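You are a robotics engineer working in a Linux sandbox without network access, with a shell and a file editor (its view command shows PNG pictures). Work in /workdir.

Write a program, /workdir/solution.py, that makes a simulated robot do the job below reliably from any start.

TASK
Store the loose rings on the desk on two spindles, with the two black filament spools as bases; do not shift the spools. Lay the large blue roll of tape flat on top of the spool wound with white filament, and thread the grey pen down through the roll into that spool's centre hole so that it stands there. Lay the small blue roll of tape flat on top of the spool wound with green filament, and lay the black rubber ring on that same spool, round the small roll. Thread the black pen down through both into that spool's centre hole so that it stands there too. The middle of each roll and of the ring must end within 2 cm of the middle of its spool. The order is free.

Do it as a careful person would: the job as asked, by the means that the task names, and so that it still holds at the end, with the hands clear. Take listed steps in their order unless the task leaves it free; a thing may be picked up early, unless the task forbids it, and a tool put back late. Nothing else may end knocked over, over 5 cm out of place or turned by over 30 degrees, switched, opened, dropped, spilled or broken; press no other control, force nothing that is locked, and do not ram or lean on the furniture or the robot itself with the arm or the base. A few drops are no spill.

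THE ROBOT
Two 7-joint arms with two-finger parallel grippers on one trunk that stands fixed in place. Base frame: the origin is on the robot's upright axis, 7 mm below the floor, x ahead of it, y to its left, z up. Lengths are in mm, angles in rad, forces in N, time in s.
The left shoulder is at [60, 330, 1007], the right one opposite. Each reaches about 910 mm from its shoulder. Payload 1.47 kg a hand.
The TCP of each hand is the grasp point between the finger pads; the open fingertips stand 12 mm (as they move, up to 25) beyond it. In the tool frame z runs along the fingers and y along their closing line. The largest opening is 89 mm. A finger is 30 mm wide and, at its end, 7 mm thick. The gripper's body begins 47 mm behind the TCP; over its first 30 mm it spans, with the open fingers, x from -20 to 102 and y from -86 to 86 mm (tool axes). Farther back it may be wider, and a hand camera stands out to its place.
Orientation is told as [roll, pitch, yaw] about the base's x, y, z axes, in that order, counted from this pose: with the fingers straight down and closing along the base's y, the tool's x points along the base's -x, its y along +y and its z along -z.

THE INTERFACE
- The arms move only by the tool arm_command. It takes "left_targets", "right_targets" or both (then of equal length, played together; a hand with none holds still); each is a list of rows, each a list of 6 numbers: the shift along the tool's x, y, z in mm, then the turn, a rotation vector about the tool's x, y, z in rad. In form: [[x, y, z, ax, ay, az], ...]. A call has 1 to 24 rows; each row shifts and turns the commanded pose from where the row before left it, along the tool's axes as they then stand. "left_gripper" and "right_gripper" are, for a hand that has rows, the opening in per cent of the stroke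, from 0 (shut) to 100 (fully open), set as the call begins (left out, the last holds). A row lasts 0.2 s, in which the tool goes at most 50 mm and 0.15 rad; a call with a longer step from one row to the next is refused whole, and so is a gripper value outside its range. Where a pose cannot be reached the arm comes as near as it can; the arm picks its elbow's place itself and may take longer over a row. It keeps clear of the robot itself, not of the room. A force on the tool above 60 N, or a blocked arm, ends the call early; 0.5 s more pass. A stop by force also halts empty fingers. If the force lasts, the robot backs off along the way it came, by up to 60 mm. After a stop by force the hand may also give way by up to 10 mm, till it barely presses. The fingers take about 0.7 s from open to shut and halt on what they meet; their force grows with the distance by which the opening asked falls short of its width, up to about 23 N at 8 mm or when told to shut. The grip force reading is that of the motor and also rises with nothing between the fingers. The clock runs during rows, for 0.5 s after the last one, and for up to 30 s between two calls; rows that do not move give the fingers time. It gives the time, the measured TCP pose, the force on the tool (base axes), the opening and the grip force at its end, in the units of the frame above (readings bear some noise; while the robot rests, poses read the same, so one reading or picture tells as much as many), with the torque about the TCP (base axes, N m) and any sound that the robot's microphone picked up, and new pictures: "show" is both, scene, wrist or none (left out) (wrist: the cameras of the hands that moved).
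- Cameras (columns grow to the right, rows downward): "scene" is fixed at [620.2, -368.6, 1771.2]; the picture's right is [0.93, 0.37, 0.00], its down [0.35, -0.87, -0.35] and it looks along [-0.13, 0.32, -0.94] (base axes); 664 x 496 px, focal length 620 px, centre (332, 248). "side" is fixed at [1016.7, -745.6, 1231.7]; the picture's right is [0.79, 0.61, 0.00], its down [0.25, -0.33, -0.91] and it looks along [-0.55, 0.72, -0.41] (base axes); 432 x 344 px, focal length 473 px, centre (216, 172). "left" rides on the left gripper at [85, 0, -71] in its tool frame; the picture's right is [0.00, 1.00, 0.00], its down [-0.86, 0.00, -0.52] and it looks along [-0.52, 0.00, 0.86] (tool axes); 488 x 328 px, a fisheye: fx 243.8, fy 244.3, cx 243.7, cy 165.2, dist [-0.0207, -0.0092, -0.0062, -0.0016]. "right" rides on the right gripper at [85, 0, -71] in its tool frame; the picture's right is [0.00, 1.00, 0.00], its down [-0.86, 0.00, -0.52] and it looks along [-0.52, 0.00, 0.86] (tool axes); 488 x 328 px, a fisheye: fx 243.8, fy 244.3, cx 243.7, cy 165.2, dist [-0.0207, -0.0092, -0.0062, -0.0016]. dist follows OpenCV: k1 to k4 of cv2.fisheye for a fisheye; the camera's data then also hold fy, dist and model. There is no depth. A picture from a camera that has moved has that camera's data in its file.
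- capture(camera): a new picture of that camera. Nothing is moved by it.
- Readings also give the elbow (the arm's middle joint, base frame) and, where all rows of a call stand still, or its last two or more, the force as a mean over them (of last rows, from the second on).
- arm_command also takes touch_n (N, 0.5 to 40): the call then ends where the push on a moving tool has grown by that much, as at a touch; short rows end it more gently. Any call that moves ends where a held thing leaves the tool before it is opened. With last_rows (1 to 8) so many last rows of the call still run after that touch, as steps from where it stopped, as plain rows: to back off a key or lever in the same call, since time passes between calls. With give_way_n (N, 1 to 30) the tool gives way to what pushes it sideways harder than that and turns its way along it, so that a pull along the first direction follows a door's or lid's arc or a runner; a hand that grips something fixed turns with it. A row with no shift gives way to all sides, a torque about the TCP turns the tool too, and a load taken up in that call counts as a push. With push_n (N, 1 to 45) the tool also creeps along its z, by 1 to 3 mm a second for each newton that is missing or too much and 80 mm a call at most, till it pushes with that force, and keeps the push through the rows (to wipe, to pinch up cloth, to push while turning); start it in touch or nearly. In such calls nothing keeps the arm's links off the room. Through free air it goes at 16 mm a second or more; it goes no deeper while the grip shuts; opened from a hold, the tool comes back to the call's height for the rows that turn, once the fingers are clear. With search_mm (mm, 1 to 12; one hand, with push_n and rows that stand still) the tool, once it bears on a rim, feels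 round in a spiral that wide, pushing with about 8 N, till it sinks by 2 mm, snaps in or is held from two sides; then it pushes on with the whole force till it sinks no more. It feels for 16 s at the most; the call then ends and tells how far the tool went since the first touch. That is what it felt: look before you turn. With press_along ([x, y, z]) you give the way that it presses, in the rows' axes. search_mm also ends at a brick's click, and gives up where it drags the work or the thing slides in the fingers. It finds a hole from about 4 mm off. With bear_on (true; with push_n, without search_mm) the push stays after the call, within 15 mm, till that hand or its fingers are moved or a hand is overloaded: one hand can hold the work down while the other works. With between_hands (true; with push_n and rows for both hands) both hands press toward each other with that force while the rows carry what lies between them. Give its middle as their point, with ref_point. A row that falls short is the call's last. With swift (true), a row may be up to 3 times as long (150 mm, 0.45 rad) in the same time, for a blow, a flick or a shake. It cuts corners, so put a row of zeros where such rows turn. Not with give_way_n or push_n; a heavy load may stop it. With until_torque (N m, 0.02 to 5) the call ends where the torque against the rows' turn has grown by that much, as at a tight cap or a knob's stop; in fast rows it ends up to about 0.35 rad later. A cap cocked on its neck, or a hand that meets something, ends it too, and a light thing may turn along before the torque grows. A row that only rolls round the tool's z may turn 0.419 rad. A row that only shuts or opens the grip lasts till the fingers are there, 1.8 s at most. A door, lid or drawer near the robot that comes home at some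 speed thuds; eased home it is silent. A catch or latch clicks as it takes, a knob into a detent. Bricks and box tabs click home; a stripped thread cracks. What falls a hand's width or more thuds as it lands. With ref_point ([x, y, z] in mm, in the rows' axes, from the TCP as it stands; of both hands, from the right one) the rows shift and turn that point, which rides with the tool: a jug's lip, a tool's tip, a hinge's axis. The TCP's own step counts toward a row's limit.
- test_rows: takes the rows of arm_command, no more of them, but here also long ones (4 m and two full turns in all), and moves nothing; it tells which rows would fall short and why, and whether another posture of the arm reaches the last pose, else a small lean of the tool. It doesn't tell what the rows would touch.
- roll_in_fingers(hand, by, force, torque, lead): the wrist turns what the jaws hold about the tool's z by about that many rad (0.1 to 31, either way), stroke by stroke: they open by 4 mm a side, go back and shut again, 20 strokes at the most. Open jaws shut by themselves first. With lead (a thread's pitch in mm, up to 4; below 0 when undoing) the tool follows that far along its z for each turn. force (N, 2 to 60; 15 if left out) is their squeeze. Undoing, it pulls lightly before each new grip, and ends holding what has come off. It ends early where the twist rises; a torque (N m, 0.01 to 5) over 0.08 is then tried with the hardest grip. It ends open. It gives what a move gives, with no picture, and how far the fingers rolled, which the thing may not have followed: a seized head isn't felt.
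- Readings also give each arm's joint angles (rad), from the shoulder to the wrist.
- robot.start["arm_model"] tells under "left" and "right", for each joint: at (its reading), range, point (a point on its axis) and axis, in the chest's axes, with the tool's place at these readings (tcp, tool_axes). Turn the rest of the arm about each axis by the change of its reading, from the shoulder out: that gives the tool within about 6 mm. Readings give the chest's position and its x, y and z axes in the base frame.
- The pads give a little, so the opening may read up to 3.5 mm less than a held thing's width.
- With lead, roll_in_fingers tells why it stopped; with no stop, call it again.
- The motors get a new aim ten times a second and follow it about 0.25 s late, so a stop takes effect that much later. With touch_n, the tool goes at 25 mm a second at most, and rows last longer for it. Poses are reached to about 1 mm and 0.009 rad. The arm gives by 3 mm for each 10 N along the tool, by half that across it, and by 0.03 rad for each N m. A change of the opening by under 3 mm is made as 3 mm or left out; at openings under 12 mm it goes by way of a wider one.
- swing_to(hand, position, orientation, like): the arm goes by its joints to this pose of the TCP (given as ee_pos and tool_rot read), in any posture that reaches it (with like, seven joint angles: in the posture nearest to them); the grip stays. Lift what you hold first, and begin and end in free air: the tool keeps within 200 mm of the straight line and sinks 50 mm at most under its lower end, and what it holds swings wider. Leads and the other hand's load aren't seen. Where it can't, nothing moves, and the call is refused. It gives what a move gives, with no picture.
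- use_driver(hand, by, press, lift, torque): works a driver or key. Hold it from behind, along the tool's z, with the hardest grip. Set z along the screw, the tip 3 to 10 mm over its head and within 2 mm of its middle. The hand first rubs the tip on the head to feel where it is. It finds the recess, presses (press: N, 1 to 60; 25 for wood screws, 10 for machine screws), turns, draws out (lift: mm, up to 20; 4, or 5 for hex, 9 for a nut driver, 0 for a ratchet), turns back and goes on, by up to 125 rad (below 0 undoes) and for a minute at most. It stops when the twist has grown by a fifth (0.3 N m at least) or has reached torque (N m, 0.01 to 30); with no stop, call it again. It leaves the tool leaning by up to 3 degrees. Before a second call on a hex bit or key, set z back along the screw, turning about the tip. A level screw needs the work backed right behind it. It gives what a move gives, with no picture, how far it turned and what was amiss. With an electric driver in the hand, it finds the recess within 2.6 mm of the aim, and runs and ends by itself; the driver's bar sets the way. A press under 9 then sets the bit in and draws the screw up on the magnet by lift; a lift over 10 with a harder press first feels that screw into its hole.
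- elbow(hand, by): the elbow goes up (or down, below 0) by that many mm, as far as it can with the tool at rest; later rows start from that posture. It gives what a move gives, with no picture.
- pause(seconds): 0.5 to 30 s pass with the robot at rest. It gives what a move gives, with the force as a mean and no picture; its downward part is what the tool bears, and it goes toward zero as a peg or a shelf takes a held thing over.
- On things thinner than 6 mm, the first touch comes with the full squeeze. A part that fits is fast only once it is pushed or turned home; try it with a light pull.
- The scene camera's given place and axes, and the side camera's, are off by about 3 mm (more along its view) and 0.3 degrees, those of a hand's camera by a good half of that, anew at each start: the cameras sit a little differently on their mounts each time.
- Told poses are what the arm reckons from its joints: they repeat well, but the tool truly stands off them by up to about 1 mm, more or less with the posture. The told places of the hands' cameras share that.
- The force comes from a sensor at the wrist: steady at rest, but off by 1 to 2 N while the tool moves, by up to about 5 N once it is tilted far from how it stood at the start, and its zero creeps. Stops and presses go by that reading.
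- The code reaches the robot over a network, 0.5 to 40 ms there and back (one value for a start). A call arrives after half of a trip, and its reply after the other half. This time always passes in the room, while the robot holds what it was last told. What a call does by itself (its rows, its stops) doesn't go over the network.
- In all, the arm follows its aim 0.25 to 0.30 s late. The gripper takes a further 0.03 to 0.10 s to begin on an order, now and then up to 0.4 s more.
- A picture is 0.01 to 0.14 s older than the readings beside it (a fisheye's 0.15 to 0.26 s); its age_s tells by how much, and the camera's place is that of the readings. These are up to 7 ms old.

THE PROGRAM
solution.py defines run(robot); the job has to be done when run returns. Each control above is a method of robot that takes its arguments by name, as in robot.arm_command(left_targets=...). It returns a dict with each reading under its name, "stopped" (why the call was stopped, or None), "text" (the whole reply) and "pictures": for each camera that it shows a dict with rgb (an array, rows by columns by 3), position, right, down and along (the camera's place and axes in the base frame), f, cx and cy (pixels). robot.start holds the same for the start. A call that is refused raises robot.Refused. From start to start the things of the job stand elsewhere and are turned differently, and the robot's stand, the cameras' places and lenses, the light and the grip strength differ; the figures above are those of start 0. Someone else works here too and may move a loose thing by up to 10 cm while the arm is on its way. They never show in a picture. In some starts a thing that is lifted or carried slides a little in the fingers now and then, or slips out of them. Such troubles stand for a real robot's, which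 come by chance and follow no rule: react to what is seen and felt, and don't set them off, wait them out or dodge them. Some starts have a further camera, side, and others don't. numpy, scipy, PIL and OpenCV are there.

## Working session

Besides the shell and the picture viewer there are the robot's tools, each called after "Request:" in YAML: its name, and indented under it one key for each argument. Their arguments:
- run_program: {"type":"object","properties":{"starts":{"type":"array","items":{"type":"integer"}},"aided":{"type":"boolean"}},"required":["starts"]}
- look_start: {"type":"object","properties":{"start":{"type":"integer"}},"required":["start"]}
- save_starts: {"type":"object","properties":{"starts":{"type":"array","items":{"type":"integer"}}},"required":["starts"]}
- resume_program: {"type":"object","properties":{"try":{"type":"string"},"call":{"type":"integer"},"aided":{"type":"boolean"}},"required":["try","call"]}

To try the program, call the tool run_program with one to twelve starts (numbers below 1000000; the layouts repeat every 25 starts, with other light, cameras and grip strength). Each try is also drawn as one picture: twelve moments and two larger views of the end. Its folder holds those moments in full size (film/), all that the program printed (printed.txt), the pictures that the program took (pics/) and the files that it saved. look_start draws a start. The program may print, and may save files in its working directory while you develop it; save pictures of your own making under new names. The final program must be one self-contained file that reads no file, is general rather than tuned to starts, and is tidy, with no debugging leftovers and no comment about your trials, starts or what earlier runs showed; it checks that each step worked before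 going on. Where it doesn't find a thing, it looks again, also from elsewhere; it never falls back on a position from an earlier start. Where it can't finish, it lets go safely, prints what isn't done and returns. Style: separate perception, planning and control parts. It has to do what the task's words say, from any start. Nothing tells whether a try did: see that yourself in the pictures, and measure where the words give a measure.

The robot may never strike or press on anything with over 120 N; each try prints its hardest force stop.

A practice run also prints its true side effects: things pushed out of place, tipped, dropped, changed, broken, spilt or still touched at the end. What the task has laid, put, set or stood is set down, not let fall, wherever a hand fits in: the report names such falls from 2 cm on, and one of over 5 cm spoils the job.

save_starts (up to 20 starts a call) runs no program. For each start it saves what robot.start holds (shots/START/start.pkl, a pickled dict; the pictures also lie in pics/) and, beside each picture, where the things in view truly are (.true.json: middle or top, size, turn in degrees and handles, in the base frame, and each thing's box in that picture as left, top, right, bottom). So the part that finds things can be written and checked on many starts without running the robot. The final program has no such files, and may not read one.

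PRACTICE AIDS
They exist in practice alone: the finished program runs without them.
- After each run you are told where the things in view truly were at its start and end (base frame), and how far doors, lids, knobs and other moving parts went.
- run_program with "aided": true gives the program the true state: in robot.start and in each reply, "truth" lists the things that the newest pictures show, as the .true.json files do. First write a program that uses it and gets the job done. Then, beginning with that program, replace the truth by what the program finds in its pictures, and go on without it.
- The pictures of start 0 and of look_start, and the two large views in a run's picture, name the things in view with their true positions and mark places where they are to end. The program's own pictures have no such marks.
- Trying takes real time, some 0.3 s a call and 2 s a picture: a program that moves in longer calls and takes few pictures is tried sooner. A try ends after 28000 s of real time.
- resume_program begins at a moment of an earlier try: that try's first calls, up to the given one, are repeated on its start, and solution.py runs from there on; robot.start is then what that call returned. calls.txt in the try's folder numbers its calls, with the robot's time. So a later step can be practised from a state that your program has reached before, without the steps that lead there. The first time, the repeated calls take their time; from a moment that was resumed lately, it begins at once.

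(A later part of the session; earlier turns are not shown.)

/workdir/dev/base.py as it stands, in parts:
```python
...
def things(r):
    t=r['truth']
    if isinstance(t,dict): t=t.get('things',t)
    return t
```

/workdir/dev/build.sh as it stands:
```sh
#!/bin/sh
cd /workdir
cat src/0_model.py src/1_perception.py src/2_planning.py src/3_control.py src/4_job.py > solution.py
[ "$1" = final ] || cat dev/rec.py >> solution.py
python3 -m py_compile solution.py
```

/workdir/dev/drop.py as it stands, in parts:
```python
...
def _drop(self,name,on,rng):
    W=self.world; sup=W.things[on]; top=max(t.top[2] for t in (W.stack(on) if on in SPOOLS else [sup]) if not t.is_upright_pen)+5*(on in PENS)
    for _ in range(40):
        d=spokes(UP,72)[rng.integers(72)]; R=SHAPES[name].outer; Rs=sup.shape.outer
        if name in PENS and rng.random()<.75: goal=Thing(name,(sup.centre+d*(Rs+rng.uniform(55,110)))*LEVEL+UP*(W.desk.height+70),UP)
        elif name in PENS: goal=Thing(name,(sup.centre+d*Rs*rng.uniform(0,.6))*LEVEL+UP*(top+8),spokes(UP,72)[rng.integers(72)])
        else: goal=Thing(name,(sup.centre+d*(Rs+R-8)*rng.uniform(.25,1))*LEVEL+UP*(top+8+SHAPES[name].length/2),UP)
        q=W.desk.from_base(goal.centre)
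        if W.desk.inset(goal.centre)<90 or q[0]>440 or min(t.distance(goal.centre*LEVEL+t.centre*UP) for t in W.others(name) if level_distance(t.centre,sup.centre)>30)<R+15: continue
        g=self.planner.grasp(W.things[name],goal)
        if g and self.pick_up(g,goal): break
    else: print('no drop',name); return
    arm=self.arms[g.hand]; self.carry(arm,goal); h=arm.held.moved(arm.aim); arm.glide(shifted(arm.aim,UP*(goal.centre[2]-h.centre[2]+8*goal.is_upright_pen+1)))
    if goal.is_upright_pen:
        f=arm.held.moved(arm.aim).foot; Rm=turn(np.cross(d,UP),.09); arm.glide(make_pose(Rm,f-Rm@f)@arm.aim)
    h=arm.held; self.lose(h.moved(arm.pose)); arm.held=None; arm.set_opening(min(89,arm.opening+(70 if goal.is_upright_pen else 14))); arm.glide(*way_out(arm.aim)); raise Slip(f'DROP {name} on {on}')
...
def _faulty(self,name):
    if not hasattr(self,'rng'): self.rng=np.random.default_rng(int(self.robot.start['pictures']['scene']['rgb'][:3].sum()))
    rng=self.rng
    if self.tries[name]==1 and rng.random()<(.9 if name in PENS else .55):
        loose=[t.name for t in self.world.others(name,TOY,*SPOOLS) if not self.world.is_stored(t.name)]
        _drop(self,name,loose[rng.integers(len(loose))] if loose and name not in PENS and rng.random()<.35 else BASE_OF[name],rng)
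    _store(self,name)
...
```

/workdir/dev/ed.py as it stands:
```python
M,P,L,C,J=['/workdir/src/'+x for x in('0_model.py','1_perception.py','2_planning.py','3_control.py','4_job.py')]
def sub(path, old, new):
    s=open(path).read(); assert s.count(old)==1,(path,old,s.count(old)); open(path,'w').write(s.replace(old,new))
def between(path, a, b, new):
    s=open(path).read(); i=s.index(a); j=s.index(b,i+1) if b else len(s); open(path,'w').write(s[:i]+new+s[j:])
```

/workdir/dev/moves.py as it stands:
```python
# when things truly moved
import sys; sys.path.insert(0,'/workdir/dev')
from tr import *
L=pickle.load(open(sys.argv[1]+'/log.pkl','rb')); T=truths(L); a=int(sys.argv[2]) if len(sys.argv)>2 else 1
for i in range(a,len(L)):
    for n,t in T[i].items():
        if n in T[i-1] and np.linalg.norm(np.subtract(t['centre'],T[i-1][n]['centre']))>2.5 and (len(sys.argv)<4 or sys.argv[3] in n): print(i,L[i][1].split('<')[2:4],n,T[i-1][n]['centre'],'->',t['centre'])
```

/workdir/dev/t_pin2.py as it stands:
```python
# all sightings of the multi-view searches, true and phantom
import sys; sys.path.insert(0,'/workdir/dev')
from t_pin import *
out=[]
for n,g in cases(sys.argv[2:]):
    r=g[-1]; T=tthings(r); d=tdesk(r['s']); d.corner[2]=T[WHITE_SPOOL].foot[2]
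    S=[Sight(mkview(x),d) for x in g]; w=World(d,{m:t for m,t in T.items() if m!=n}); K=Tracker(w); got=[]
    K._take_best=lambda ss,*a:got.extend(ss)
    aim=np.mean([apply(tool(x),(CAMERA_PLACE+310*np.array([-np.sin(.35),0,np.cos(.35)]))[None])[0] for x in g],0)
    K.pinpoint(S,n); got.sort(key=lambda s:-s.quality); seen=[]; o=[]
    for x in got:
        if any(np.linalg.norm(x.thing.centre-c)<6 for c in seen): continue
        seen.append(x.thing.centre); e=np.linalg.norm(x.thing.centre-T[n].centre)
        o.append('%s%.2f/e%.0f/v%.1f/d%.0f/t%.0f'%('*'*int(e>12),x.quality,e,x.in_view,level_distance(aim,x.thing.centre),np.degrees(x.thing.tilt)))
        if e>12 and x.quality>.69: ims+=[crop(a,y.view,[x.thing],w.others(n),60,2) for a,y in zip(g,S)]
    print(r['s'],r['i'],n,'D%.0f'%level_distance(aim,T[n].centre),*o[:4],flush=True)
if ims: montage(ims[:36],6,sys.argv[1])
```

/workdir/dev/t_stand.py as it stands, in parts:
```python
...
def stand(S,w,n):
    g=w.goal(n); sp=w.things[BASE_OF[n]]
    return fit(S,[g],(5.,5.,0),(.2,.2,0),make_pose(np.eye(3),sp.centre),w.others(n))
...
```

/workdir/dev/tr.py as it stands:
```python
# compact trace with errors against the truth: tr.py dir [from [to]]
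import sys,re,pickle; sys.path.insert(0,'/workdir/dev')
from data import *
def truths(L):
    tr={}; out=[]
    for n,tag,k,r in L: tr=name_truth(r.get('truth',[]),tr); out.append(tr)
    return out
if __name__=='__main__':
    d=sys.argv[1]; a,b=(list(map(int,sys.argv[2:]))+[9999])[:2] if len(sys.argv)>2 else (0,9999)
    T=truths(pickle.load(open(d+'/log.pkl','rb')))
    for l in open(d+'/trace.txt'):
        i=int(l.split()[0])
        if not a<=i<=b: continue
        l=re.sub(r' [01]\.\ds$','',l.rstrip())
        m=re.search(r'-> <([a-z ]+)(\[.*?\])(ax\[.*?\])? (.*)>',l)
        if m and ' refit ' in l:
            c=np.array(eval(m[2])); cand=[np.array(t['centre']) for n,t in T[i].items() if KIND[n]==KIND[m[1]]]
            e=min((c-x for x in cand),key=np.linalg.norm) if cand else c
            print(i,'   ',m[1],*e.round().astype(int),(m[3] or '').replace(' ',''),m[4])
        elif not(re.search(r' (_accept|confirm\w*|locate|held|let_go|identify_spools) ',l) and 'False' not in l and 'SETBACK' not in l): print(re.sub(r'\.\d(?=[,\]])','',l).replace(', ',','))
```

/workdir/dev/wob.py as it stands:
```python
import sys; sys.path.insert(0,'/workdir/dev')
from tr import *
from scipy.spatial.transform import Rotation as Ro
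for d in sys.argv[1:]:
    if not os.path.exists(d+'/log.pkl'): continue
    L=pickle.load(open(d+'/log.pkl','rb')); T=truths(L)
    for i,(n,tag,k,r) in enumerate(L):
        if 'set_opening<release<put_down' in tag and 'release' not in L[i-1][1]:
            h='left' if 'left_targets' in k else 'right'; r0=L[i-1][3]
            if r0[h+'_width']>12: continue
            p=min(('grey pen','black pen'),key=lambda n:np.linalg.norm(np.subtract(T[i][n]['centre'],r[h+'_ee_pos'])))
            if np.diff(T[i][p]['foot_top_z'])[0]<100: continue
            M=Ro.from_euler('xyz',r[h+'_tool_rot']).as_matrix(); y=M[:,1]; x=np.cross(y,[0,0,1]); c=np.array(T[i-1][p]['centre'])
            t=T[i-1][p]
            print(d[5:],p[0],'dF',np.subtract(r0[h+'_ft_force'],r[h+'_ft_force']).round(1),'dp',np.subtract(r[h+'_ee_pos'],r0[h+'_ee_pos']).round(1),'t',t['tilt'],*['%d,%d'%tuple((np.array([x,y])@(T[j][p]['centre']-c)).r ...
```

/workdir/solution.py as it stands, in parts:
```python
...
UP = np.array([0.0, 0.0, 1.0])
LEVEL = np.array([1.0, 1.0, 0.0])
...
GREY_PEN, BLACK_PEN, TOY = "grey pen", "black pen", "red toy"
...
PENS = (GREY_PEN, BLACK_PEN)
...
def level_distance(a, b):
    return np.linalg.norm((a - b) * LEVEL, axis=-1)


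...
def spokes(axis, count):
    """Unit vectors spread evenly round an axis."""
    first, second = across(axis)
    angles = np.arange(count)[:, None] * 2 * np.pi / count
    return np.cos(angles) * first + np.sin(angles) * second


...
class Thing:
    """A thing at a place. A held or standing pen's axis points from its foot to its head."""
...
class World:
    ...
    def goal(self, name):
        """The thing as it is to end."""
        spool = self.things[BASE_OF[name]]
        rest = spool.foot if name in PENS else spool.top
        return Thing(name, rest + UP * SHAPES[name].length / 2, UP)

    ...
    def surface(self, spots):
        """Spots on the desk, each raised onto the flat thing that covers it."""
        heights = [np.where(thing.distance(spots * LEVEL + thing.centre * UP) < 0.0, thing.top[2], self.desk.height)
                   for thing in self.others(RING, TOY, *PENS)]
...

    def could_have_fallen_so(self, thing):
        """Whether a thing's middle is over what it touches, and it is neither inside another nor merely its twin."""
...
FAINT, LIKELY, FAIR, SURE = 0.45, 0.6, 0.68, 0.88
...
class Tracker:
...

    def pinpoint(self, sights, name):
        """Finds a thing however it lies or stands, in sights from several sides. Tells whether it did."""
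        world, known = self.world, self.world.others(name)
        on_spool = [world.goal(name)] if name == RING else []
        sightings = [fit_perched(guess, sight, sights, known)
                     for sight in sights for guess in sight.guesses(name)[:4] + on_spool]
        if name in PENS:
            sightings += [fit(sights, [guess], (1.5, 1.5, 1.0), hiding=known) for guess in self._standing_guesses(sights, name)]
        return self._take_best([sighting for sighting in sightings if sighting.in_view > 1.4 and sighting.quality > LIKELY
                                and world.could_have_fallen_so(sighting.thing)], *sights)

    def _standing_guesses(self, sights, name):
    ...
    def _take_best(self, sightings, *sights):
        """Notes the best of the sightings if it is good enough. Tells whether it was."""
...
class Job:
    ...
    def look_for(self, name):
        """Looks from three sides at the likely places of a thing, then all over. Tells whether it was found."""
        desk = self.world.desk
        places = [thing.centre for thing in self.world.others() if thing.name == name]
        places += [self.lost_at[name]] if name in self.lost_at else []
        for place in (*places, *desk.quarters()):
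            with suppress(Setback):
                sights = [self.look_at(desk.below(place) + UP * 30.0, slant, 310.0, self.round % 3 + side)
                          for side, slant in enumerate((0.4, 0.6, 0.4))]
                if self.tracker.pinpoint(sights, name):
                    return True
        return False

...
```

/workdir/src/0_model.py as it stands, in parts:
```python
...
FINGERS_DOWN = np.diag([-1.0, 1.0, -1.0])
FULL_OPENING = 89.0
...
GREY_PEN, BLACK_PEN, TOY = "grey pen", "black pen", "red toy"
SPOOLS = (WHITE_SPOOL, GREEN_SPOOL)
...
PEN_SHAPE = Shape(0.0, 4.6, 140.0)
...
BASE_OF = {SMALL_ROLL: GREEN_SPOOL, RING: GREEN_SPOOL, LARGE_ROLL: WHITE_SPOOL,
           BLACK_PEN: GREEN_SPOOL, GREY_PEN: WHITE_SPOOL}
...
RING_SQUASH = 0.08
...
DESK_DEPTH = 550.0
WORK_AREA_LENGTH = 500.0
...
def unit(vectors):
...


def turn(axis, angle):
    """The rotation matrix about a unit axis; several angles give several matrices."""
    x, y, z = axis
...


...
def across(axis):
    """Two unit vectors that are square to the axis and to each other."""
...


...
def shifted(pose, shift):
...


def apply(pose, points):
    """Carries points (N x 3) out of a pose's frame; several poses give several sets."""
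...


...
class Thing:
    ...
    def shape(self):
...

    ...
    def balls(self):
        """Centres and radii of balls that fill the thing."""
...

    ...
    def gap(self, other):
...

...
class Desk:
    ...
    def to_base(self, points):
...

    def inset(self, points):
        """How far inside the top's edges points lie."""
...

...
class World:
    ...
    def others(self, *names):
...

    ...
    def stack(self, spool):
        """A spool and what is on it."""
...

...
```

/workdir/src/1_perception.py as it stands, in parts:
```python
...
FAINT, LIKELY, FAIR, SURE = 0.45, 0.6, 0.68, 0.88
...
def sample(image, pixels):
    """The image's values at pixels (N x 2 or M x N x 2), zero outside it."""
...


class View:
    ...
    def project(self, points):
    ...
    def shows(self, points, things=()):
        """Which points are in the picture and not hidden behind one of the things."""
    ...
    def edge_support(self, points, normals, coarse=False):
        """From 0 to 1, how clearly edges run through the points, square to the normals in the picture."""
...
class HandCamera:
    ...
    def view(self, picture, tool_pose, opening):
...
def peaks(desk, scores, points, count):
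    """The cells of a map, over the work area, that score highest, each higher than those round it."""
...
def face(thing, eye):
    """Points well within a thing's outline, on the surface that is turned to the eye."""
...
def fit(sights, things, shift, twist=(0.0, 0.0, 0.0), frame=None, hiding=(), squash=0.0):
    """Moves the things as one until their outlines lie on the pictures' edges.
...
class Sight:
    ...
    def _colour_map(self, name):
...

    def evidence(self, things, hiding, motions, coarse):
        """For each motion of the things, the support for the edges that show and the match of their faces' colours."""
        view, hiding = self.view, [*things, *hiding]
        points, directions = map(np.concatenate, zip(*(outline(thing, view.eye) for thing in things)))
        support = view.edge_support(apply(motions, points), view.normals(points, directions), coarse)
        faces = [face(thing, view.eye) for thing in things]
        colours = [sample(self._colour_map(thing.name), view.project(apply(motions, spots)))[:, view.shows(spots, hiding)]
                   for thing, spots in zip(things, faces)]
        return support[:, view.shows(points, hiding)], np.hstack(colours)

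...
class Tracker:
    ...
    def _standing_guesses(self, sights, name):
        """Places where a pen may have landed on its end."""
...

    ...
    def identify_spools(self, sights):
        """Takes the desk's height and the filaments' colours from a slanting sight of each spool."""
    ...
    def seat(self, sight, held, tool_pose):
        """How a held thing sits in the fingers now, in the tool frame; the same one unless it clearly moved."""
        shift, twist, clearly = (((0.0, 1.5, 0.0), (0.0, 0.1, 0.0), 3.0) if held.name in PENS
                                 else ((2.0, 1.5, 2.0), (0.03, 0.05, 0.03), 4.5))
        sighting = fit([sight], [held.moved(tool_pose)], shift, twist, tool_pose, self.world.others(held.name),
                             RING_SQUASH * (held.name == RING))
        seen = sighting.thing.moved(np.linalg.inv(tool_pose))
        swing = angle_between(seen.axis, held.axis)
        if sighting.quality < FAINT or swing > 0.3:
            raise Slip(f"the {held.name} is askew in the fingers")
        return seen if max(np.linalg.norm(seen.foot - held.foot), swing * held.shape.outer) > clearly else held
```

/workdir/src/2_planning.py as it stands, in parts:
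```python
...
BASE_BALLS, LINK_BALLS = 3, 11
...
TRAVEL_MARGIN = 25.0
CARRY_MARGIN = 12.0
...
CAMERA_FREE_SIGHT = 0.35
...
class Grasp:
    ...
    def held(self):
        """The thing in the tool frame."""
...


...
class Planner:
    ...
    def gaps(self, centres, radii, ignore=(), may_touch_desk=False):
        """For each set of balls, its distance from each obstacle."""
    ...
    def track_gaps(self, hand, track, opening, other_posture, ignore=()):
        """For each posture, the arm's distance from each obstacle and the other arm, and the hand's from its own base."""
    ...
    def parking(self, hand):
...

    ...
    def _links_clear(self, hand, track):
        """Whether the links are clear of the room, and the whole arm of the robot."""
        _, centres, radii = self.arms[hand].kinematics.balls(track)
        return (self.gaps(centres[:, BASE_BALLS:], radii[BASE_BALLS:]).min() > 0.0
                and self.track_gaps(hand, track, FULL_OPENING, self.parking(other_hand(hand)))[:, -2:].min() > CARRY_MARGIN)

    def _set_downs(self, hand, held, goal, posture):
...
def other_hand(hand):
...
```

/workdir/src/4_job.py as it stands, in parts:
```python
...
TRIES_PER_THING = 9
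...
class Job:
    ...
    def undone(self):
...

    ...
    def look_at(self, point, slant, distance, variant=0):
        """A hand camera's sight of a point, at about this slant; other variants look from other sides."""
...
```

```bash
cd /workdir && python3 - <<'E'
exec(open('dev/ed.py').read())
sub(P,'''    def pinpoint(self, sights, name):
        """Finds a thing however it lies or stands, in sights from several sides. Tells whether it did."""''','''    def pinpoint(self, sights, name, place):
        """Finds a thing however it lies or stands, in sights of a place from several sides. Tells whether it did."""''')
sub(P,'''        return self._take_best([sighting for sighting in sightings if sighting.in_view > 1.4 and sighting.quality > LIKELY
                                and world.could_have_fallen_so(sighting.thing)], *sights)
''','''        likely = [sighting for sighting in sightings if sighting.in_view > 1.9 and sighting.quality > LIKELY
                  and level_distance(sighting.thing.centre, place) < 240.0 and world.could_have_fallen_so(sighting.thing)]
        return self._take_best(likely, *sights)
''')
sub(J,'self.tracker.pinpoint(sights, name)','self.tracker.pinpoint(sights, name, place)')
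sub('dev/t_pin2.py','K.pinpoint(S,n)','K.pinpoint(S,n,aim)')
# harness: stand pens on their ends
s=open('dev/drop.py').read()
s=s.replace("if goal.is_upright_pen:\n        f=","if goal.is_upright_pen and False:\n        f=").replace("8*goal.is_upright_pen+1","1").replace("(.9 if name in PENS else .55)","(1 if name in PENS else 0)")
s=s.replace("elif name in PENS: goal=Thing(name,(sup.centre+d*Rs*rng.uniform(0,.6))*LEVEL+UP*(top+8),spokes(UP,72)[rng.integers(72)])","elif name in PENS: goal=Thing(name,W.surface(sup.centre+d*rng.choice([27.,47. if name==GREY_PEN else 24.]))+UP*70,UP)").replace("rng.random()<.75","rng.random()<.55")
open('dev/stand.py','w').write(s)
E
dev/build.sh && cat dev/stand.py >> solution.py
```

```text
(no output)
```

Request:
run_program:
  starts: [58,59,60,61]
  aided: true

```text
start 58: the program ran to its end; ended at 412 s after 290 calls; force stops 0; side effects: none; picture: runs/028_start58/film.png
truly, at the start (base frame, mm): masking tape middle [686.0, 72.0, 760.0], turned -129.0 degrees; filament spool middle [595.0, -47.0, 768.0], turned 128.0 degrees; pen middle [307.0, -92.0, 752.0], turned 66.0 degrees; insulating tape middle [422.0, -37.0, 757.0], turned 30.0 degrees; filament spool middle [592.0, -338.0, 768.0], turned 159.0 degrees; ball stand middle [811.0, -152.0, 758.0], turned 11.0 degrees; pen middle [412.0, -160.0, 752.0], turned -160.0 degrees; flannel shirt middle [420.0, 556.0, 1447.0], turned -51.0 degrees; keyboard esc key middle [660.0, -437.0, 763.0], slid to -0.0 (shut 0.0, open 3.0); keyboard letter z key middle [684.0, -435.0, 763.0], slid to -0.0 (shut 0.0, open 3.0); keyboard letter a key middle [695.0, -418.0, 763.0], slid to -0.0 (shut 0.0, open 3.0); keyboard letter q key middle [708.0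, -402.0, 763.0], slid to -0.0 (shut 0.0, open 3.0); keyboard one key middle [719.0, -384.0, 763.0], slid to -0.0 (shut 0.0, open 3.0); keyboard letter x key middle [695.0, -451.0, 763.0], slid to -0.0 (shut 0.0, open 3.0); keyboard letter s key middle [707.0, -434.0, 763.0], slid to -0.0 (shut 0.0, open 3.0); keyboard letter w key middle [719.0, -417.0, 763.0], slid to -0.0 (shut 0.0, open 3.0)
truly, at the end (base frame, mm): masking tape middle [594.0, -48.0, 800.0], turned -144.0 degrees; filament spool middle [595.0, -47.0, 768.0], turned 128.0 degrees; pen middle [595.0, -50.0, 818.0], turned -51.0 degrees; insulating tape middle [592.0, -337.0, 797.0], turned -4.0 degrees; filament spool middle [592.0, -338.0, 768.0], turned 159.0 degrees; ball stand middle [586.0, -343.0, 798.0], turned 66.0 degrees; pen middle [592.0, -336.0, 818.0], turned 91.0 degrees; flannel shirt middle [420.0, 556.0, 1447.0], turned -51.0 degrees
truly, parts that move: keyboard esc key slides from 0 (shut) to 3 (open) mm: -0 at the start, -0 to -0 on the way, -0 at the end; keyboard letter z key slides from 0 (shut) to 3 (open) mm: -0 at the start, -0 to -0 on the way, -0 at the end; keyboard letter a key slides from 0 (shut) to 3 (open) mm: -0 at the start, -0 to -0 on the way, -0 at the end; keyboard letter q key slides from 0 (shut) to 3 (open) mm: -0 at the start, -0 to -0 on the way, -0 at the end; keyboard one key slides from 0 (shut) to 3 (open) mm: -0 at the start, -0 to -0 on the way, -0 at the end; keyboard letter x key slides from 0 (shut) to 3 (open) mm: -0 at the start, -0 to -0 on the way, -0 at the end; keyboard letter s key slides from 0 (shut) to 3 (open) mm: -0 at the start, -0 to -0 on the way, -0 at the end; keyboard letter w key slides from 0 (shut) to 3 (open) mm: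 -0 at the start, -0 to -0 on the way, -0 at the end
Setback: DROP black pen on green spool.
Setback: DROP grey pen on white spool.

start 59: the program ran to its end; ended at 404 s after 270 calls; force stops 0; side effects: none; picture: runs/028_start59/film.png
truly, at the start (base frame, mm): masking tape middle [613.0, 158.0, 754.0], turned 165.0 degrees; filament spool middle [602.0, -47.0, 761.0], turned -43.0 degrees; pen middle [375.0, -57.0, 746.0], turned 32.0 degrees; insulating tape middle [504.0, 59.0, 751.0], turned -109.0 degrees; filament spool middle [686.0, -182.0, 761.0], turned -108.0 degrees; ball stand middle [821.0, -62.0, 751.0], turned -43.0 degrees; pen middle [460.0, -124.0, 746.0], turned 84.0 degrees
truly, at the end (base frame, mm): masking tape middle [601.0, -47.0, 794.0], turned 150.0 degrees; filament spool middle [602.0, -47.0, 761.0], turned -43.0 degrees; pen middle [601.0, -48.0, 811.0], turned 129.0 degrees; insulating tape middle [685.0, -181.0, 791.0], turned -138.0 degrees; filament spool middle [686.0, -182.0, 761.0], turned -108.0 degrees; ball stand middle [681.0, -187.0, 791.0], turned -80.0 degrees; pen middle [687.0, -180.0, 811.0], turned -100.0 degrees; flannel shirt middle [356.0, 596.0, 1441.0], turned -44.0 degrees
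truly, parts that move: keyboard one key slides from 0 (shut) to 3 (open) mm: -0 at the start, -0 to -0 on the way, -0 at the end; keyboard letter q key slides from 0 (shut) to 3 (open) mm: -0 at the start, -0 to -0 on the way, -0 at the end; keyboard esc key slides from 0 (shut) to 3 (open) mm: -0 at the start, -0 to -0 on the way, -0 at the end; keyboard letter a key slides from 0 (shut) to 3 (open) mm: -0 at the start, -0 to -0 on the way, -0 at the end; keyboard two key slides from 0 (shut) to 3 (open) mm: -0 at the start, -0 to -0 on the way, -0 at the end; keyboard letter z key slides from 0 (shut) to 3 (open) mm: -0 at the start, -0 to -0 on the way, -0 at the end; keyboard letter w key slides from 0 (shut) to 3 (open) mm: -0 at the start, -0 to -0 on the way, -0 at the end; keyboard letter s key slides from 0 (shut) to 3 (open) mm: -0 at the start, -0 to -0 on the way, -0 at the end
Setback: DROP black pen on green spool.
Setback: DROP grey pen on white spool.
Setback: the grey pen slipped.

start 60: the simulator could not run this start; take another

start 61: the program ran to its end; ended at 377 s after 260 calls; force stops 0; side effects: none; picture: runs/028_start61/film.png
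truly, at the start (base frame, mm): masking tape middle [668.0, 236.0, 746.0], turned 33.0 degrees; filament spool middle [602.0, 17.0, 754.0], turned -147.0 degrees; pen middle [402.0, 18.0, 738.0], turned 90.0 degrees; insulating tape middle [486.0, 167.0, 743.0], turned -84.0 degrees; filament spool middle [674.0, -148.0, 754.0], turned 152.0 degrees; ball stand middle [839.0, -36.0, 744.0], turned -41.0 degrees; pen middle [461.0, -179.0, 738.0], turned 106.0 degrees; flannel shirt middle [335.0, 624.0, 1433.0], turned -44.0 degrees; keyboard esc key middle [701.0, -330.0, 749.0], slid to -0.0 (shut 0.0, open 3.0); keyboard letter z key middle [725.0, -325.0, 749.0], slid to -0.0 (shut 0.0, open 3.0); keyboard letter a key middle [734.0, -306.0, 749.0], slid to -0.0 (shut 0.0, open 3.0); keyboard letter q key middle [744.0, -288.0, 749.0], slid to -0.0 (shut 0.0, open 3.0); checked shirt middle [131.0, 830.0, 1412.0], turned -44.0 degrees; keyboard one key middle [753.0, -269.0, 749.0], slid to -0.0 (shut 0.0, open 3.0)
truly, at the end (base frame, mm): masking tape middle [600.0, 16.0, 786.0], turned 13.0 degrees; filament spool middle [602.0, 17.0, 754.0], turned -147.0 degrees; pen middle [602.0, 17.0, 804.0], turned 151.0 degrees; insulating tape middle [673.0, -148.0, 783.0], turned -119.0 degrees; filament spool middle [674.0, -148.0, 754.0], turned 152.0 degrees; ball stand middle [680.0, -143.0, 784.0], turned -146.0 degrees; pen middle [682.0, -161.0, 800.0], turned -50.0 degrees; flannel shirt middle [335.0, 624.0, 1433.0], turned -44.0 degrees
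truly, parts that move: keyboard esc key slides from 0 (shut) to 3 (open) mm: -0 at the start, -0 to -0 on the way, -0 at the end; keyboard letter z key slides from 0 (shut) to 3 (open) mm: -0 at the start, -0 to -0 on the way, -0 at the end; keyboard letter a key slides from 0 (shut) to 3 (open) mm: -0 at the start, -0 to -0 on the way, -0 at the end; keyboard letter q key slides from 0 (shut) to 3 (open) mm: -0 at the start, -0 to -0 on the way, -0 at the end; keyboard one key slides from 0 (shut) to 3 (open) mm: -0 at the start, -0 to -0 on the way, -0 at the end; keyboard two key slides from 0 (shut) to 3 (open) mm: -0 at the start, -0 to -0 on the way, -0 at the end; keyboard letter w key slides from 0 (shut) to 3 (open) mm: -0 at the start, -0 to -0 on the way, -0 at the end; keyboard letter s key slides from 0 (shut) to 3 (open) mm: -0 at the start, -0 to -0 on the way, -0 at the end
Setback: DROP black pen on green spool.
Setback: DROP grey pen on white spool.
```

```bash
cd /workdir && python3 dev/res.py runs/028_start{58,59,61}; for s in 58 59 61; do echo == $s; grep -E 'next_move.*pen|pinpoint|pick_up.*pen|seat.*pen|store.*pen' runs/028_start$s/trace.txt | cut -c1-170; done; python3 dev/wob.py runs/028_start61; python3 dev/moves.py runs/028_start61 110 'black pen'
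```

```text
028_start58 291 1 8 1 2 3 sp 0 0 | repick 5 relower 0 around 6 unconf [('116', 'black')] | Setback: DROP black pen on green spool. Setback: DROP grey pen on white spool. 
028_start59 271 1 7 1 2 1 sp 0 0 | repick 0 relower 0 around 12 unconf [('263', 'grey')] | Setback: DROP black pen on green spool. Setback: DROP grey pen on white spool. grey pen slipped. 
028_start61 261 1 8 2 15 0 sp 0 0 | repick 0 relower 2 around 6 unconf [] | Setback: DROP black pen on green spool. Setback: DROP grey pen on white spool. 
== 58
101  pick_up [G(left cost1.6 lean38 o28 [379.0, -171.0, 778.0]) black pen[595.5, -313.1, 877.5]] -> False 0.1s
104  pick_up [G(left cost1.7 lean38 o28 [380.0, -172.0, 778.0]) black pen[672.7, -220.6, 818.5]] -> False 0.1s
117  pick_up [G(left cost2.4 lean30 o28 [453.0, -145.0, 778.0]) black pen[570.0, -215.5, 818.5]] -> False 0.4s
121  pick_up [G(left cost1.8 lean38 o28 [445.0, -150.0, 779.0]) black pen[593.7, -309.8, 878.5]] -> False 0.8s
135  pick_up [G(left cost1.4 lean38 o28 [439.0, -233.0, 779.0]) black pen[569.3, -321.2, 878.5]] -> True 0.3s
139  seat [black pen[21.3, -0.0, 48.2]ax[-0.79, 0.0, -0.62]] -> black pen[21.3, -0.0, 48.2]ax[-0.79, 0.0, -0.62] 0.0s
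144 store [black pen] -> SETBACK DROP black pen on green spool 4.1s
162   pinpoint [[] black pen] -> True 7.6s
162  next_move [black pen] -> [G(right cost0.4 lean-45 o28 [570.0, -303.0, 927.0]) black pen[591.4, -336.7, 819.1]] 0.5s
175  pick_up [G(right cost0.4 lean-45 o28 [570.0, -303.0, 927.0]) black pen[591.4, -336.7, 819.1]] -> True 0.4s
179  seat [black pen[21.8, 0.0, 47.5]ax[-0.71, -0.0, -0.71]] -> black pen[21.8, 0.0, 47.5]ax[-0.71, -0.0, -0.71] 0.0s
193 store [black pen] -> None 1.3s
208  pick_up [G(left cost1.3 lean45 o28 [329.0, -48.0, 778.0]) grey pen[506.0, -154.4, 819.1]] -> True 0.4s
212  seat [grey pen[17.5, 0.0, 51.8]ax[-0.71, 0.0, -0.71]] -> grey pen[17.5, 0.0, 51.8]ax[-0.71, 0.0, -0.71] 0.0s
217 store [grey pen] -> SETBACK DROP grey pen on white spool 0.8s
235   pinpoint [[] grey pen] -> True 7.9s
235  next_move [grey pen] -> [G(right cost0.4 lean-46 o28 [507.0, -172.0, 867.0]) grey pen[595.4, -47.8, 819.3]] 0.4s
249  pick_up [G(right cost0.4 lean-46 o28 [507.0, -172.0, 867.0]) grey pen[595.4, -47.8, 819.3]] -> False 0.3s
249  next_move [grey pen] -> [G(right cost0.3 lean-46 o28 [507.0, -172.0, 867.0]) grey pen[595.4, -47.8, 819.3]] 0.4s
261  pick_up [G(right cost0.3 lean-46 o28 [507.0, -172.0, 867.0]) grey pen[595.4, -47.8, 819.3]] -> True 0.3s
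265  seat [grey pen[21.8, -0.0, 47.5]ax[-0.71, -0.0, -0.71]] -> grey pen[21.8, -0.0, 47.5]ax[-0.71, -0.0, -0.71] 0.0s
279 store [grey pen] -> None 1.9s
== 59
19   pinpoint [[] black pen] -> False 6.7s
28   pinpoint [[] black pen] -> True 7.3s
132  pick_up [G(right cost1.0 lean45 o28 [456.0, -175.0, 770.0]) black pen[674.7, -160.2, 869.7]] -> True 0.4s
136  seat [black pen[17.5, 0.0, 51.8]ax[-0.71, -0.0, -0.71]] -> black pen[17.5, 0.0, 51.8]ax[-0.71, -0.0, -0.71] 0.0s
141 store [black pen] -> SETBACK DROP black pen on green spool 0.7s
158   pinpoint [[] black pen] -> True 7.7s
158  next_move [black pen] -> [G(right cost0.3 lean-45 o28 [675.0, -179.0, 919.0]) black pen[684.9, -182.0, 811.3]] 0.4s
172  pick_up [G(right cost0.3 lean-45 o28 [675.0, -179.0, 919.0]) black pen[684.9, -182.0, 811.3]] -> True 0.4s
176  seat [black pen[21.8, 0.0, 47.5]ax[-0.71, -0.0, -0.71]] -> black pen[20.2, 0.4, 48.1]ax[-0.68, 0.0, -0.73] 0.0s
176  seat [black pen[21.8, 0.0, 47.5]ax[-0.71, -0.0, -0.71]] -> black pen[20.2, 0.4, 48.1]ax[-0.68, 0.0, -0.73] 0.0s
192 store [black pen] -> None 1.4s
207  pick_up [G(left cost0.9 lean45 o28 [416.0, -33.0, 770.0]) grey pen[521.2, 48.7, 811.3]] -> True 0.4s
211  seat [grey pen[17.5, -0.0, 51.8]ax[-0.71, -0.0, -0.71]] -> grey pen[17.5, -0.0, 51.8]ax[-0.71, -0.0, -0.71] 0.0s
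216 store [grey pen] -> SETBACK DROP grey pen on white spool 0.7s
233   pinpoint [[] grey pen] -> True 7.6s
233  next_move [grey pen] -> [G(right cost0.4 lean-45 o28 [523.0, 33.0, 861.0]) grey pen[601.8, -47.2, 811.5]] 0.5s
245  pick_up [G(right cost0.4 lean-45 o28 [523.0, 33.0, 861.0]) grey pen[601.8, -47.2, 811.5]] -> True 0.3s
249  seat [grey pen[21.8, -0.0, 47.5]ax[-0.71, -0.0, -0.71]] -> grey pen[21.8, -0.0, 47.5]ax[-0.71, -0.0, -0.71] 0.0s
254 store [grey pen] -> SETBACK the grey pen slipped 1.1s
== 61
112  pick_up [G(right cost1.0 lean45 o28 [446.0, -140.0, 763.0]) black pen[686.8, -166.7, 862.8]] -> True 0.3s
116  seat [black pen[17.5, -0.0, 51.8]ax[-0.71, -0.0, -0.71]] -> black pen[17.5, -0.0, 51.8]ax[-0.71, -0.0, -0.71] 0.0s
121 store [black pen] -> SETBACK DROP black pen on green spool 0.7s
139   pinpoint [[] black pen] -> True 6.8s
139  next_move [black pen] -> [G(right cost0.3 lean-45 o28 [675.0, -155.0, 912.0]) black pen[673.0, -147.0, 804.5]] 0.4s
153  pick_up [G(right cost0.3 lean-45 o28 [675.0, -155.0, 912.0]) black pen[673.0, -147.0, 804.5]] -> True 0.4s
157  seat [black pen[21.8, -0.0, 47.5]ax[-0.71, -0.0, -0.71]] -> black pen[15.8, -0.3, 49.7]ax[-0.62, 0.0, -0.79] 0.0s
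157  seat [black pen[21.8, -0.0, 47.5]ax[-0.71, -0.0, -0.71]] -> black pen[15.8, -0.3, 49.7]ax[-0.62, 0.0, -0.79] 0.0s
179 store [black pen] -> None 1.4s
193  pick_up [G(right cost1.0 lean45 o28 [400.0, -39.0, 763.0]) grey pen[468.3, 17.5, 804.5]] -> True 0.4s
198  seat [grey pen[17.5, 0.0, 51.8]ax[-0.71, -0.0, -0.71]] -> grey pen[17.5, 0.0, 51.8]ax[-0.71, -0.0, -0.71] 0.0s
203 store [grey pen] -> SETBACK DROP grey pen on white spool 0.8s
220   pinpoint [[] grey pen] -> True 8.6s
220  next_move [grey pen] -> [G(left cost0.4 lean-44 o28 [479.0, 29.0, 852.0]) grey pen[600.7, 17.5, 804.3]] 0.5s
233  pick_up [G(left cost0.4 lean-44 o28 [479.0, 29.0, 852.0]) grey pen[600.7, 17.5, 804.3]] -> True 0.4s
237  seat [grey pen[21.8, 0.0, 47.5]ax[-0.71, 0.0, -0.71]] -> grey pen[21.8, 0.0, 47.5]ax[-0.71, 0.0, -0.71] 0.0s
251 store [grey pen] -> None 1.4s
028_start61 b dF [-0.1 -0.2  0.4] dp [0. 0. 0.] t 94 16,-1 16,-1 16,-1 16,-1 16,-1
028_start61 g dF [0.  0.  0.4] dp [ 0.  -0.1  0. ] t 90 0,-1 0,0 0,0 0,0 0,0
113 ['glide', 'carry'] black pen [460.0, -179.0, 738.0] -> [459.0, -179.0, 748.0]
114 ['glide', 'carry'] black pen [459.0, -179.0, 748.0] -> [502.0, -192.0, 819.0]
117 ['glide', 'carry'] black pen [502.0, -192.0, 819.0] -> [502.0, -192.0, 884.0]
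118 ['glide', 'carry'] black pen [502.0, -192.0, 884.0] -> [687.0, -167.0, 883.0]
119 ['glide', '_drop'] black pen [687.0, -167.0, 883.0] -> [688.0, -167.0, 863.0]
154 ['glide', 'carry'] black pen [688.0, -167.0, 863.0] -> [687.0, -168.0, 872.0]
158 ['glide', 'carry'] black pen [687.0, -168.0, 872.0] -> [687.0, -168.0, 882.0]
159 ['glide', 'carry'] black pen [687.0, -168.0, 882.0] -> [607.0, -259.0, 884.0]
161 ['glide', 'carry'] black pen [607.0, -259.0, 882.0] -> [667.0, -140.0, 882.0]
165 ['feel', 'lower'] black pen [667.0, -141.0, 882.0] -> [668.0, -141.0, 862.0]
166 ['glide', 'lower'] black pen [668.0, -141.0, 862.0] -> [668.0, -141.0, 882.0]
167 ['glide', 'lower'] black pen [668.0, -141.0, 882.0] -> [662.0, -134.0, 882.0]
168 ['feel', 'lower'] black pen [662.0, -134.0, 882.0] -> [662.0, -134.0, 863.0]
169 ['glide', 'lower'] black pen [662.0, -134.0, 863.0] -> [662.0, -134.0, 882.0]
170 ['glide', 'lower'] black pen [662.0, -134.0, 882.0] -> [673.0, -148.0, 882.0]
171 ['feel', 'lower'] black pen [673.0, -148.0, 882.0] -> [673.0, -148.0, 812.0]
173 ['feel', 'lower'] black pen [673.0, -148.0, 810.0] -> [673.0, -148.0, 804.0]
174 ['release', 'put_down'] black pen [673.0, -148.0, 804.0] -> [682.0, -161.0, 800.0]
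```

View /workdir/runs/028_start61/film.png

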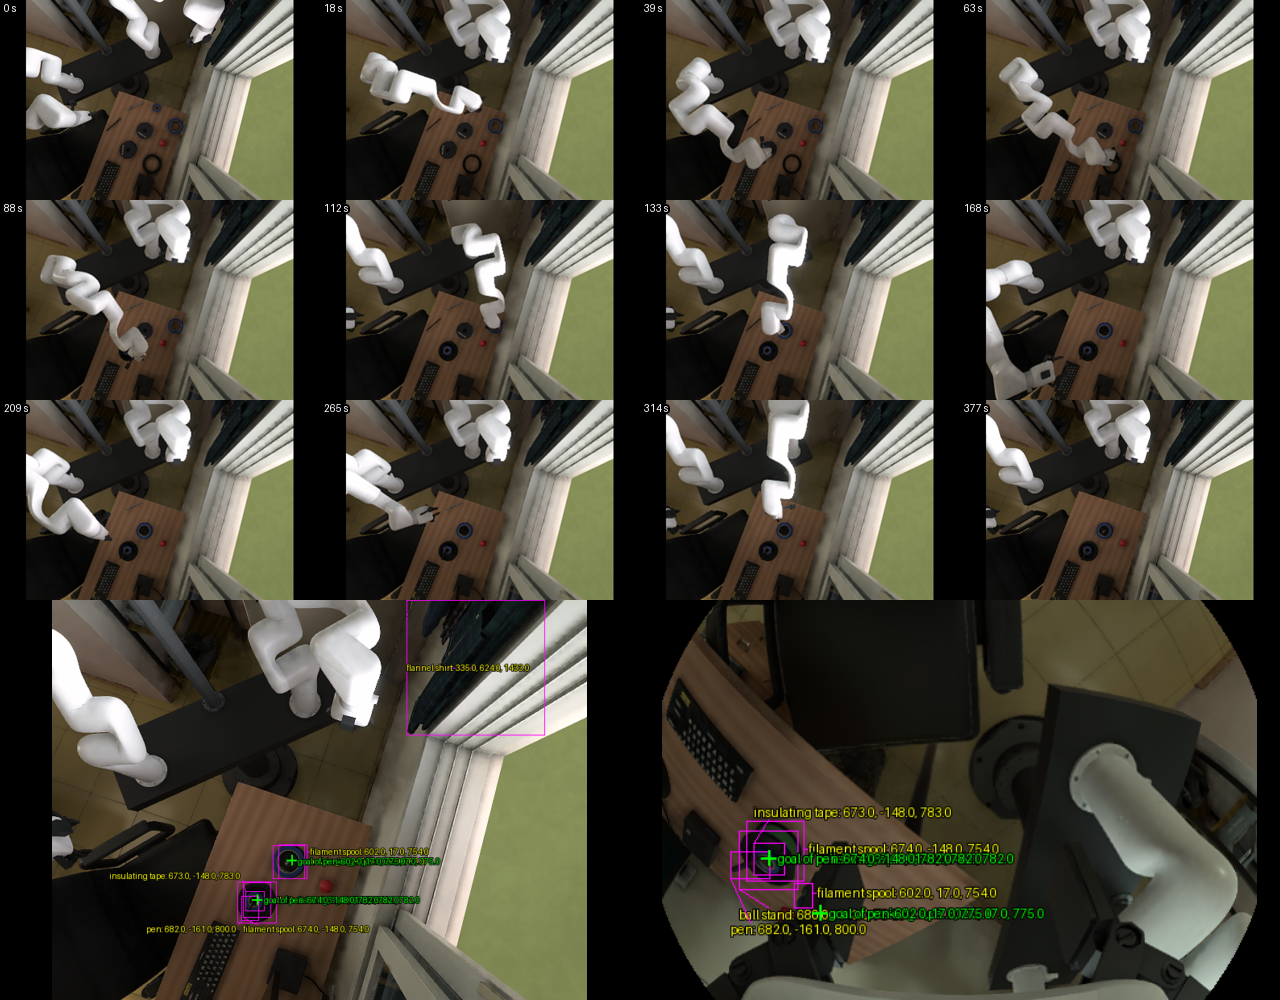

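```bash
cd /workdir && dev/build.sh final && awk 'length>120{print FILENAME":"FNR": "$0}' src/*.py; python3 - <<'E'
import re,ast
s=open('/workdir/solution.py').read(); t=ast.parse(s)
names=set()
for n in ast.walk(t):
    if isinstance(n,(ast.FunctionDef,ast.ClassDef)): names.add(n.name)
    if isinstance(n,(ast.Import,ast.ImportFrom)): names|={a.asname or a.name for a in n.names}
for n in t.body:
    if isinstance(n,ast.Assign): names|={x.id for x in ast.walk(n.targets[0]) if isinstance(x,ast.Name)}
print('unused',[n for n in names if len(re.findall(r'\b'+n+r'\b',s))<2])
for f in ast.walk(t):
    if isinstance(f,ast.FunctionDef):
        st={x.id for x in ast.walk(f) if isinstance(x,ast.Name) and isinstance(x.ctx,ast.Store)}|{a.arg for a in f.args.args}; ld={x.id for x in ast.walk(f) if isinstance(x,ast.Name) and isinstance(x.ctx,ast.Load)}
        if st-ld-{'_','self'}: print(f.name,st-ld)
E
```

```text
src/0_model.py:261:         return self.to_base(np.array(list(product((0.25, 0.75), (0.25, 0.75), [0.0]))) * [WORK_AREA_LENGTH, DESK_DEPTH, 0.0])
src/1_perception.py:274:             axes, shift, twist = (thing.axis, side, np.cross(thing.axis, side)), (3.0 if hiding else 25.0, slide, rise), (0.0, lean, slide / 70)
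src/1_perception.py:306:         colours = [sample(self._colour_map(thing.name), view.project(apply(motions, spots)))[:, view.shows(spots, hiding)]
src/1_perception.py:313:         sighting = fit([self], things, (leeway, leeway, 1.5), (0.0, 0.0, 0.008 * leeway * (thing.name in PENS)), None, hiding)
src/1_perception.py:343:         scores = cv2.filter2D(np.where(known, colour, 0.3).astype(np.float32), -1, body / body.sum() - 0.8 * margin / margin.sum())
src/1_perception.py:344:         return [Thing(name, points[cell] + UP * (shape.length / 2 - widest), UP) for cell in peaks(self.desk, scores, points, count)]
src/1_perception.py:373:         edges = np.minimum(*(view.edge_support(spots + sign * PEN_SHAPE.outer * unit(flanks), normals) for sign in (-1, 1)))
src/1_perception.py:438:         if sighting.quality > FAIR and (len(stack) == 1 or level_distance(sighting.thing.centre, stack[0].centre) > 7.0):
src/1_perception.py:465:             sightings += [fit(sights, [guess], (1.5, 1.5, 1.0), hiding=known) for guess in self._standing_guesses(sights, name)]
src/1_perception.py:467:                   and level_distance(sighting.thing.centre, place) < 240.0 and world.could_have_fallen_so(sighting.thing)]
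src/2_planning.py:226:     return [(shifted(final, offset * ahead),) * 2 for offset in ((0.0, -9.0, 9.0) if goal.is_upright_pen else (0.0, 0.0))]
src/2_planning.py:268:         """For each posture, the arm's distance from each obstacle and the other arm, and the hand's from its own base."""
src/2_planning.py:315:         return headings[np.argmax(np.minimum(aside, 130.0) + 3 * np.minimum(room, 50.0) - 1000.0 * (room < TRAVEL_MARGIN)
src/2_planning.py:324:         rotations = turn(UP, np.radians(np.arange(0, 360, 15))) @ FINGERS_DOWN @ turn((0.0, 1.0, 0.0), CAMERA_FREE_SIGHT - slant)
src/2_planning.py:330:             options += [(hand, postures[i], rotations[i] @ sight) for i in np.flatnonzero(usable & (room > TRAVEL_MARGIN))]
src/2_planning.py:342:         in_the_way = [other for other in self.world.others(name, TOY, *SPOOLS) if thing.gap(other) < 25.0 and not other.is_upright_pen]
src/2_planning.py:399:         room = np.array([min(self.gaps(*place.balls(), [thing.name], True).min(), desk.inset(place.balls()[0]).min() + 20.0)
src/2_planning.py:426:                 and self.track_gaps(hand, track, FULL_OPENING, self.parking(other_hand(hand)))[:, -2:].min() > CARRY_MARGIN)
src/4_job.py:42:             print(f"Not done: the {name} is not on the {BASE_OF[name]}" + ", and was not found" * (name not in self.world.things))
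src/4_job.py:48:         return next((name for name in self.undone() if name in self.world.things and self.tries[name] < TRIES_PER_THING), None)
src/4_job.py:101:         self.tracker.identify_spools([self.look_at(self.world.things[name].top, 0.8, 260.0, self.round) for name in SPOOLS])
src/4_job.py:227:         """Takes note of how a held thing sits. Sliding and swinging look alike in a pen, so it feels for the desk too."""
unused []
```

```bash
cd /workdir && python3 - <<'E'
exec(open('dev/ed.py').read())
sub(M,'''        return self.to_base(np.array(list(product((0.25, 0.75), (0.25, 0.75), [0.0]))) * [WORK_AREA_LENGTH, DESK_DEPTH, 0.0])
''','''        shares = np.array([0.25, 0.75])
        return self.to_base(list(product(shares * WORK_AREA_LENGTH, shares * DESK_DEPTH, [0.0])))
''')
sub(P,'''            axes, shift, twist = (thing.axis, side, np.cross(thing.axis, side)), (3.0 if hiding else 25.0, slide, rise), (0.0, lean, slide / 70)
        else:
            axes, shift, twist = (*across(ray), ray), (rise / 3, rise / 3, rise), (lean, lean, 0.0)
''','''            axes = (thing.axis, side, np.cross(thing.axis, side))
            shift, twist = (3.0 if hiding else 25.0, slide, rise), (0.0, lean, slide / 70)
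        else:
            axes = (*across(ray), ray)
            shift, twist = (rise / 3, rise / 3, rise), (lean, lean, 0.0)
''')
sub(P,'''        faces = [face(thing, view.eye) for thing in things]
        colours = [sample(self._colour_map(thing.name), view.project(apply(motions, spots)))[:, view.shows(spots, hiding)]
                   for thing, spots in zip(things, faces)]
''','''        colours = []
        for thing in things:
            spots = face(thing, view.eye)
            matches = sample(self._colour_map(thing.name), view.project(apply(motions, spots)))
            colours.append(matches[:, view.shows(spots, hiding)])
''')
sub(P,'''        sighting = fit([self], things, (leeway, leeway, 1.5), (0.0, 0.0, 0.008 * leeway * (thing.name in PENS)), None, hiding)
''','''        twist = 0.008 * leeway if thing.name in PENS else 0.0
        sighting = fit([self], things, (leeway, leeway, 1.5), (0.0, 0.0, twist), hiding=hiding)
''')
sub(P,'''        scores = cv2.filter2D(np.where(known, colour, 0.3).astype(np.float32), -1, body / body.sum() - 0.8 * margin / margin.sum())
        return [Thing(name, points[cell] + UP * (shape.length / 2 - widest), UP) for cell in peaks(self.desk, scores, points, count)]
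''','''        template = body / body.sum() - 0.8 * margin / margin.sum()
        scores = cv2.filter2D(np.where(known, colour, 0.3).astype(np.float32), -1, template)
        return [Thing(name, points[cell] + UP * (shape.length / 2 - widest), UP)
                for cell in peaks(self.desk, scores, points, count)]
''')
sub(P,'''        edges = np.minimum(*(view.edge_support(spots + sign * PEN_SHAPE.outer * unit(flanks), normals) for sign in (-1, 1)))
''','''        side = PEN_SHAPE.outer * unit(flanks)
        edges = np.minimum(view.edge_support(spots - side, normals), view.edge_support(spots + side, normals))
''')
sub(P,'''        if sighting.quality > FAIR and (len(stack) == 1 or level_distance(sighting.thing.centre, stack[0].centre) > 7.0):
''','''        shift = level_distance(sighting.thing.centre, stack[0].centre)
        if sighting.quality > FAIR and (len(stack) == 1 or shift > 7.0):
''')
sub(P,'''            sightings += [fit(sights, [guess], (1.5, 1.5, 1.0), hiding=known) for guess in self._standing_guesses(sights, name)]
        likely = [sighting for sighting in sightings if sighting.in_view > 1.9 and sighting.quality > LIKELY
                  and level_distance(sighting.thing.centre, place) < 240.0 and world.could_have_fallen_so(sighting.thing)]
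''','''            sightings += [fit(sights, [guess], (1.5, 1.5, 1.0), hiding=known)
                          for guess in self._standing_guesses(sights, name)]
        likely = [sighting for sighting in sightings if sighting.in_view > 1.9 and sighting.quality > LIKELY
                  and level_distance(sighting.thing.centre, place) < 240.0
                  and world.could_have_fallen_so(sighting.thing)]
''')
sub(P,'''tool_pose, self.world.others(held.name),
                             RING_SQUASH''','''tool_pose, self.world.others(held.name),
                       RING_SQUASH''')
sub(L,'''    return [(shifted(final, offset * ahead),) * 2 for offset in ((0.0, -9.0, 9.0) if goal.is_upright_pen else (0.0, 0.0))]
''','''    offsets = (0.0, -9.0, 9.0) if goal.is_upright_pen else (0.0, 0.0)
    return [(shifted(final, offset * ahead),) * 2 for offset in offsets]
''')
sub(L,'''"""For each posture, the arm's distance from each obstacle and the other arm, and the hand's from its own base."""''','''"""For each posture, the arm's distance from each obstacle and the other arm, and the hand's from its base."""''')
sub(L,'''        return headings[np.argmax(np.minimum(aside, 130.0) + 3 * np.minimum(room, 50.0) - 1000.0 * (room < TRAVEL_MARGIN)
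                                  - 20 * np.abs(headings))]
''','''        merit = np.minimum(aside, 130.0) + 3 * np.minimum(room, 50.0) - 20 * np.abs(headings)
        return headings[np.argmax(merit - 1000.0 * (room < TRAVEL_MARGIN))]
''')
sub(L,'''        rotations = turn(UP, np.radians(np.arange(0, 360, 15))) @ FINGERS_DOWN @ turn((0.0, 1.0, 0.0), CAMERA_FREE_SIGHT - slant)
''','''        leaning = FINGERS_DOWN @ turn((0.0, 1.0, 0.0), CAMERA_FREE_SIGHT - slant)
        rotations = turn(UP, np.radians(np.arange(0, 360, 15))) @ leaning
''')
sub(L,'''            options += [(hand, postures[i], rotations[i] @ sight) for i in np.flatnonzero(usable & (room > TRAVEL_MARGIN))]
''','''            usable &= room > TRAVEL_MARGIN
            options += [(hand, postures[i], rotations[i] @ sight) for i in np.flatnonzero(usable)]
''')
sub(L,'''        in_the_way = [other for other in self.world.others(name, TOY, *SPOOLS) if thing.gap(other) < 25.0 and not other.is_upright_pen]
''','''        in_the_way = [other for other in self.world.others(name, TOY, *SPOOLS)
                      if thing.gap(other) < 25.0 and not other.is_upright_pen]
''')
sub(L,'''        room = np.array([min(self.gaps(*place.balls(), [thing.name], True).min(), desk.inset(place.balls()[0]).min() + 20.0)
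                         for place in places])
''','''        room = np.array([min(self.gaps(centres, radii, [thing.name], True).min(), desk.inset(centres).min() + 20.0)
                         for centres, radii in map(Thing.balls, places)])
''')
sub(L,'''        return (self.gaps(centres[:, BASE_BALLS:], radii[BASE_BALLS:]).min() > 0.0
                and self.track_gaps(hand, track, FULL_OPENING, self.parking(other_hand(hand)))[:, -2:].min() > CARRY_MARGIN)
''','''        if self.gaps(centres[:, BASE_BALLS:], radii[BASE_BALLS:]).min() <= 0.0:
            return False
        return self.track_gaps(hand, track, FULL_OPENING, self.parking(other_hand(hand)))[:, -2:].min() > CARRY_MARGIN
''')
sub(J,'''            print(f"Not done: the {name} is not on the {BASE_OF[name]}" + ", and was not found" * (name not in self.world.things))
''','''            trouble = f"is not on the {BASE_OF[name]}" if name in self.world.things else "was not found"
            print(f"Not done: the {name} {trouble}.")
''')
sub(J,'''        return next((name for name in self.undone() if name in self.world.things and self.tries[name] < TRIES_PER_THING), None)
''','''        at_hand = (name for name in self.undone() if name in self.world.things)
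        return next((name for name in at_hand if self.tries[name] < TRIES_PER_THING), None)
''')
sub(J,'''        self.tracker.identify_spools([self.look_at(self.world.things[name].top, 0.8, 260.0, self.round) for name in SPOOLS])
''','''        self.tracker.identify_spools([self.look_at(self.world.things[name].top, 0.8, 260.0, self.round)
                                      for name in SPOOLS])
''')
sub(J,'"""Takes note of how a held thing sits. Sliding and swinging look alike in a pen, so it feels for the desk too."""','"""Notes how a held thing sits. Sliding and swinging look alike in a pen, so it feels for the desk too."""')
E
awk 'length>120{print FILENAME":"FNR}' src/*.py; dev/build.sh
```

```text
(no output)
```

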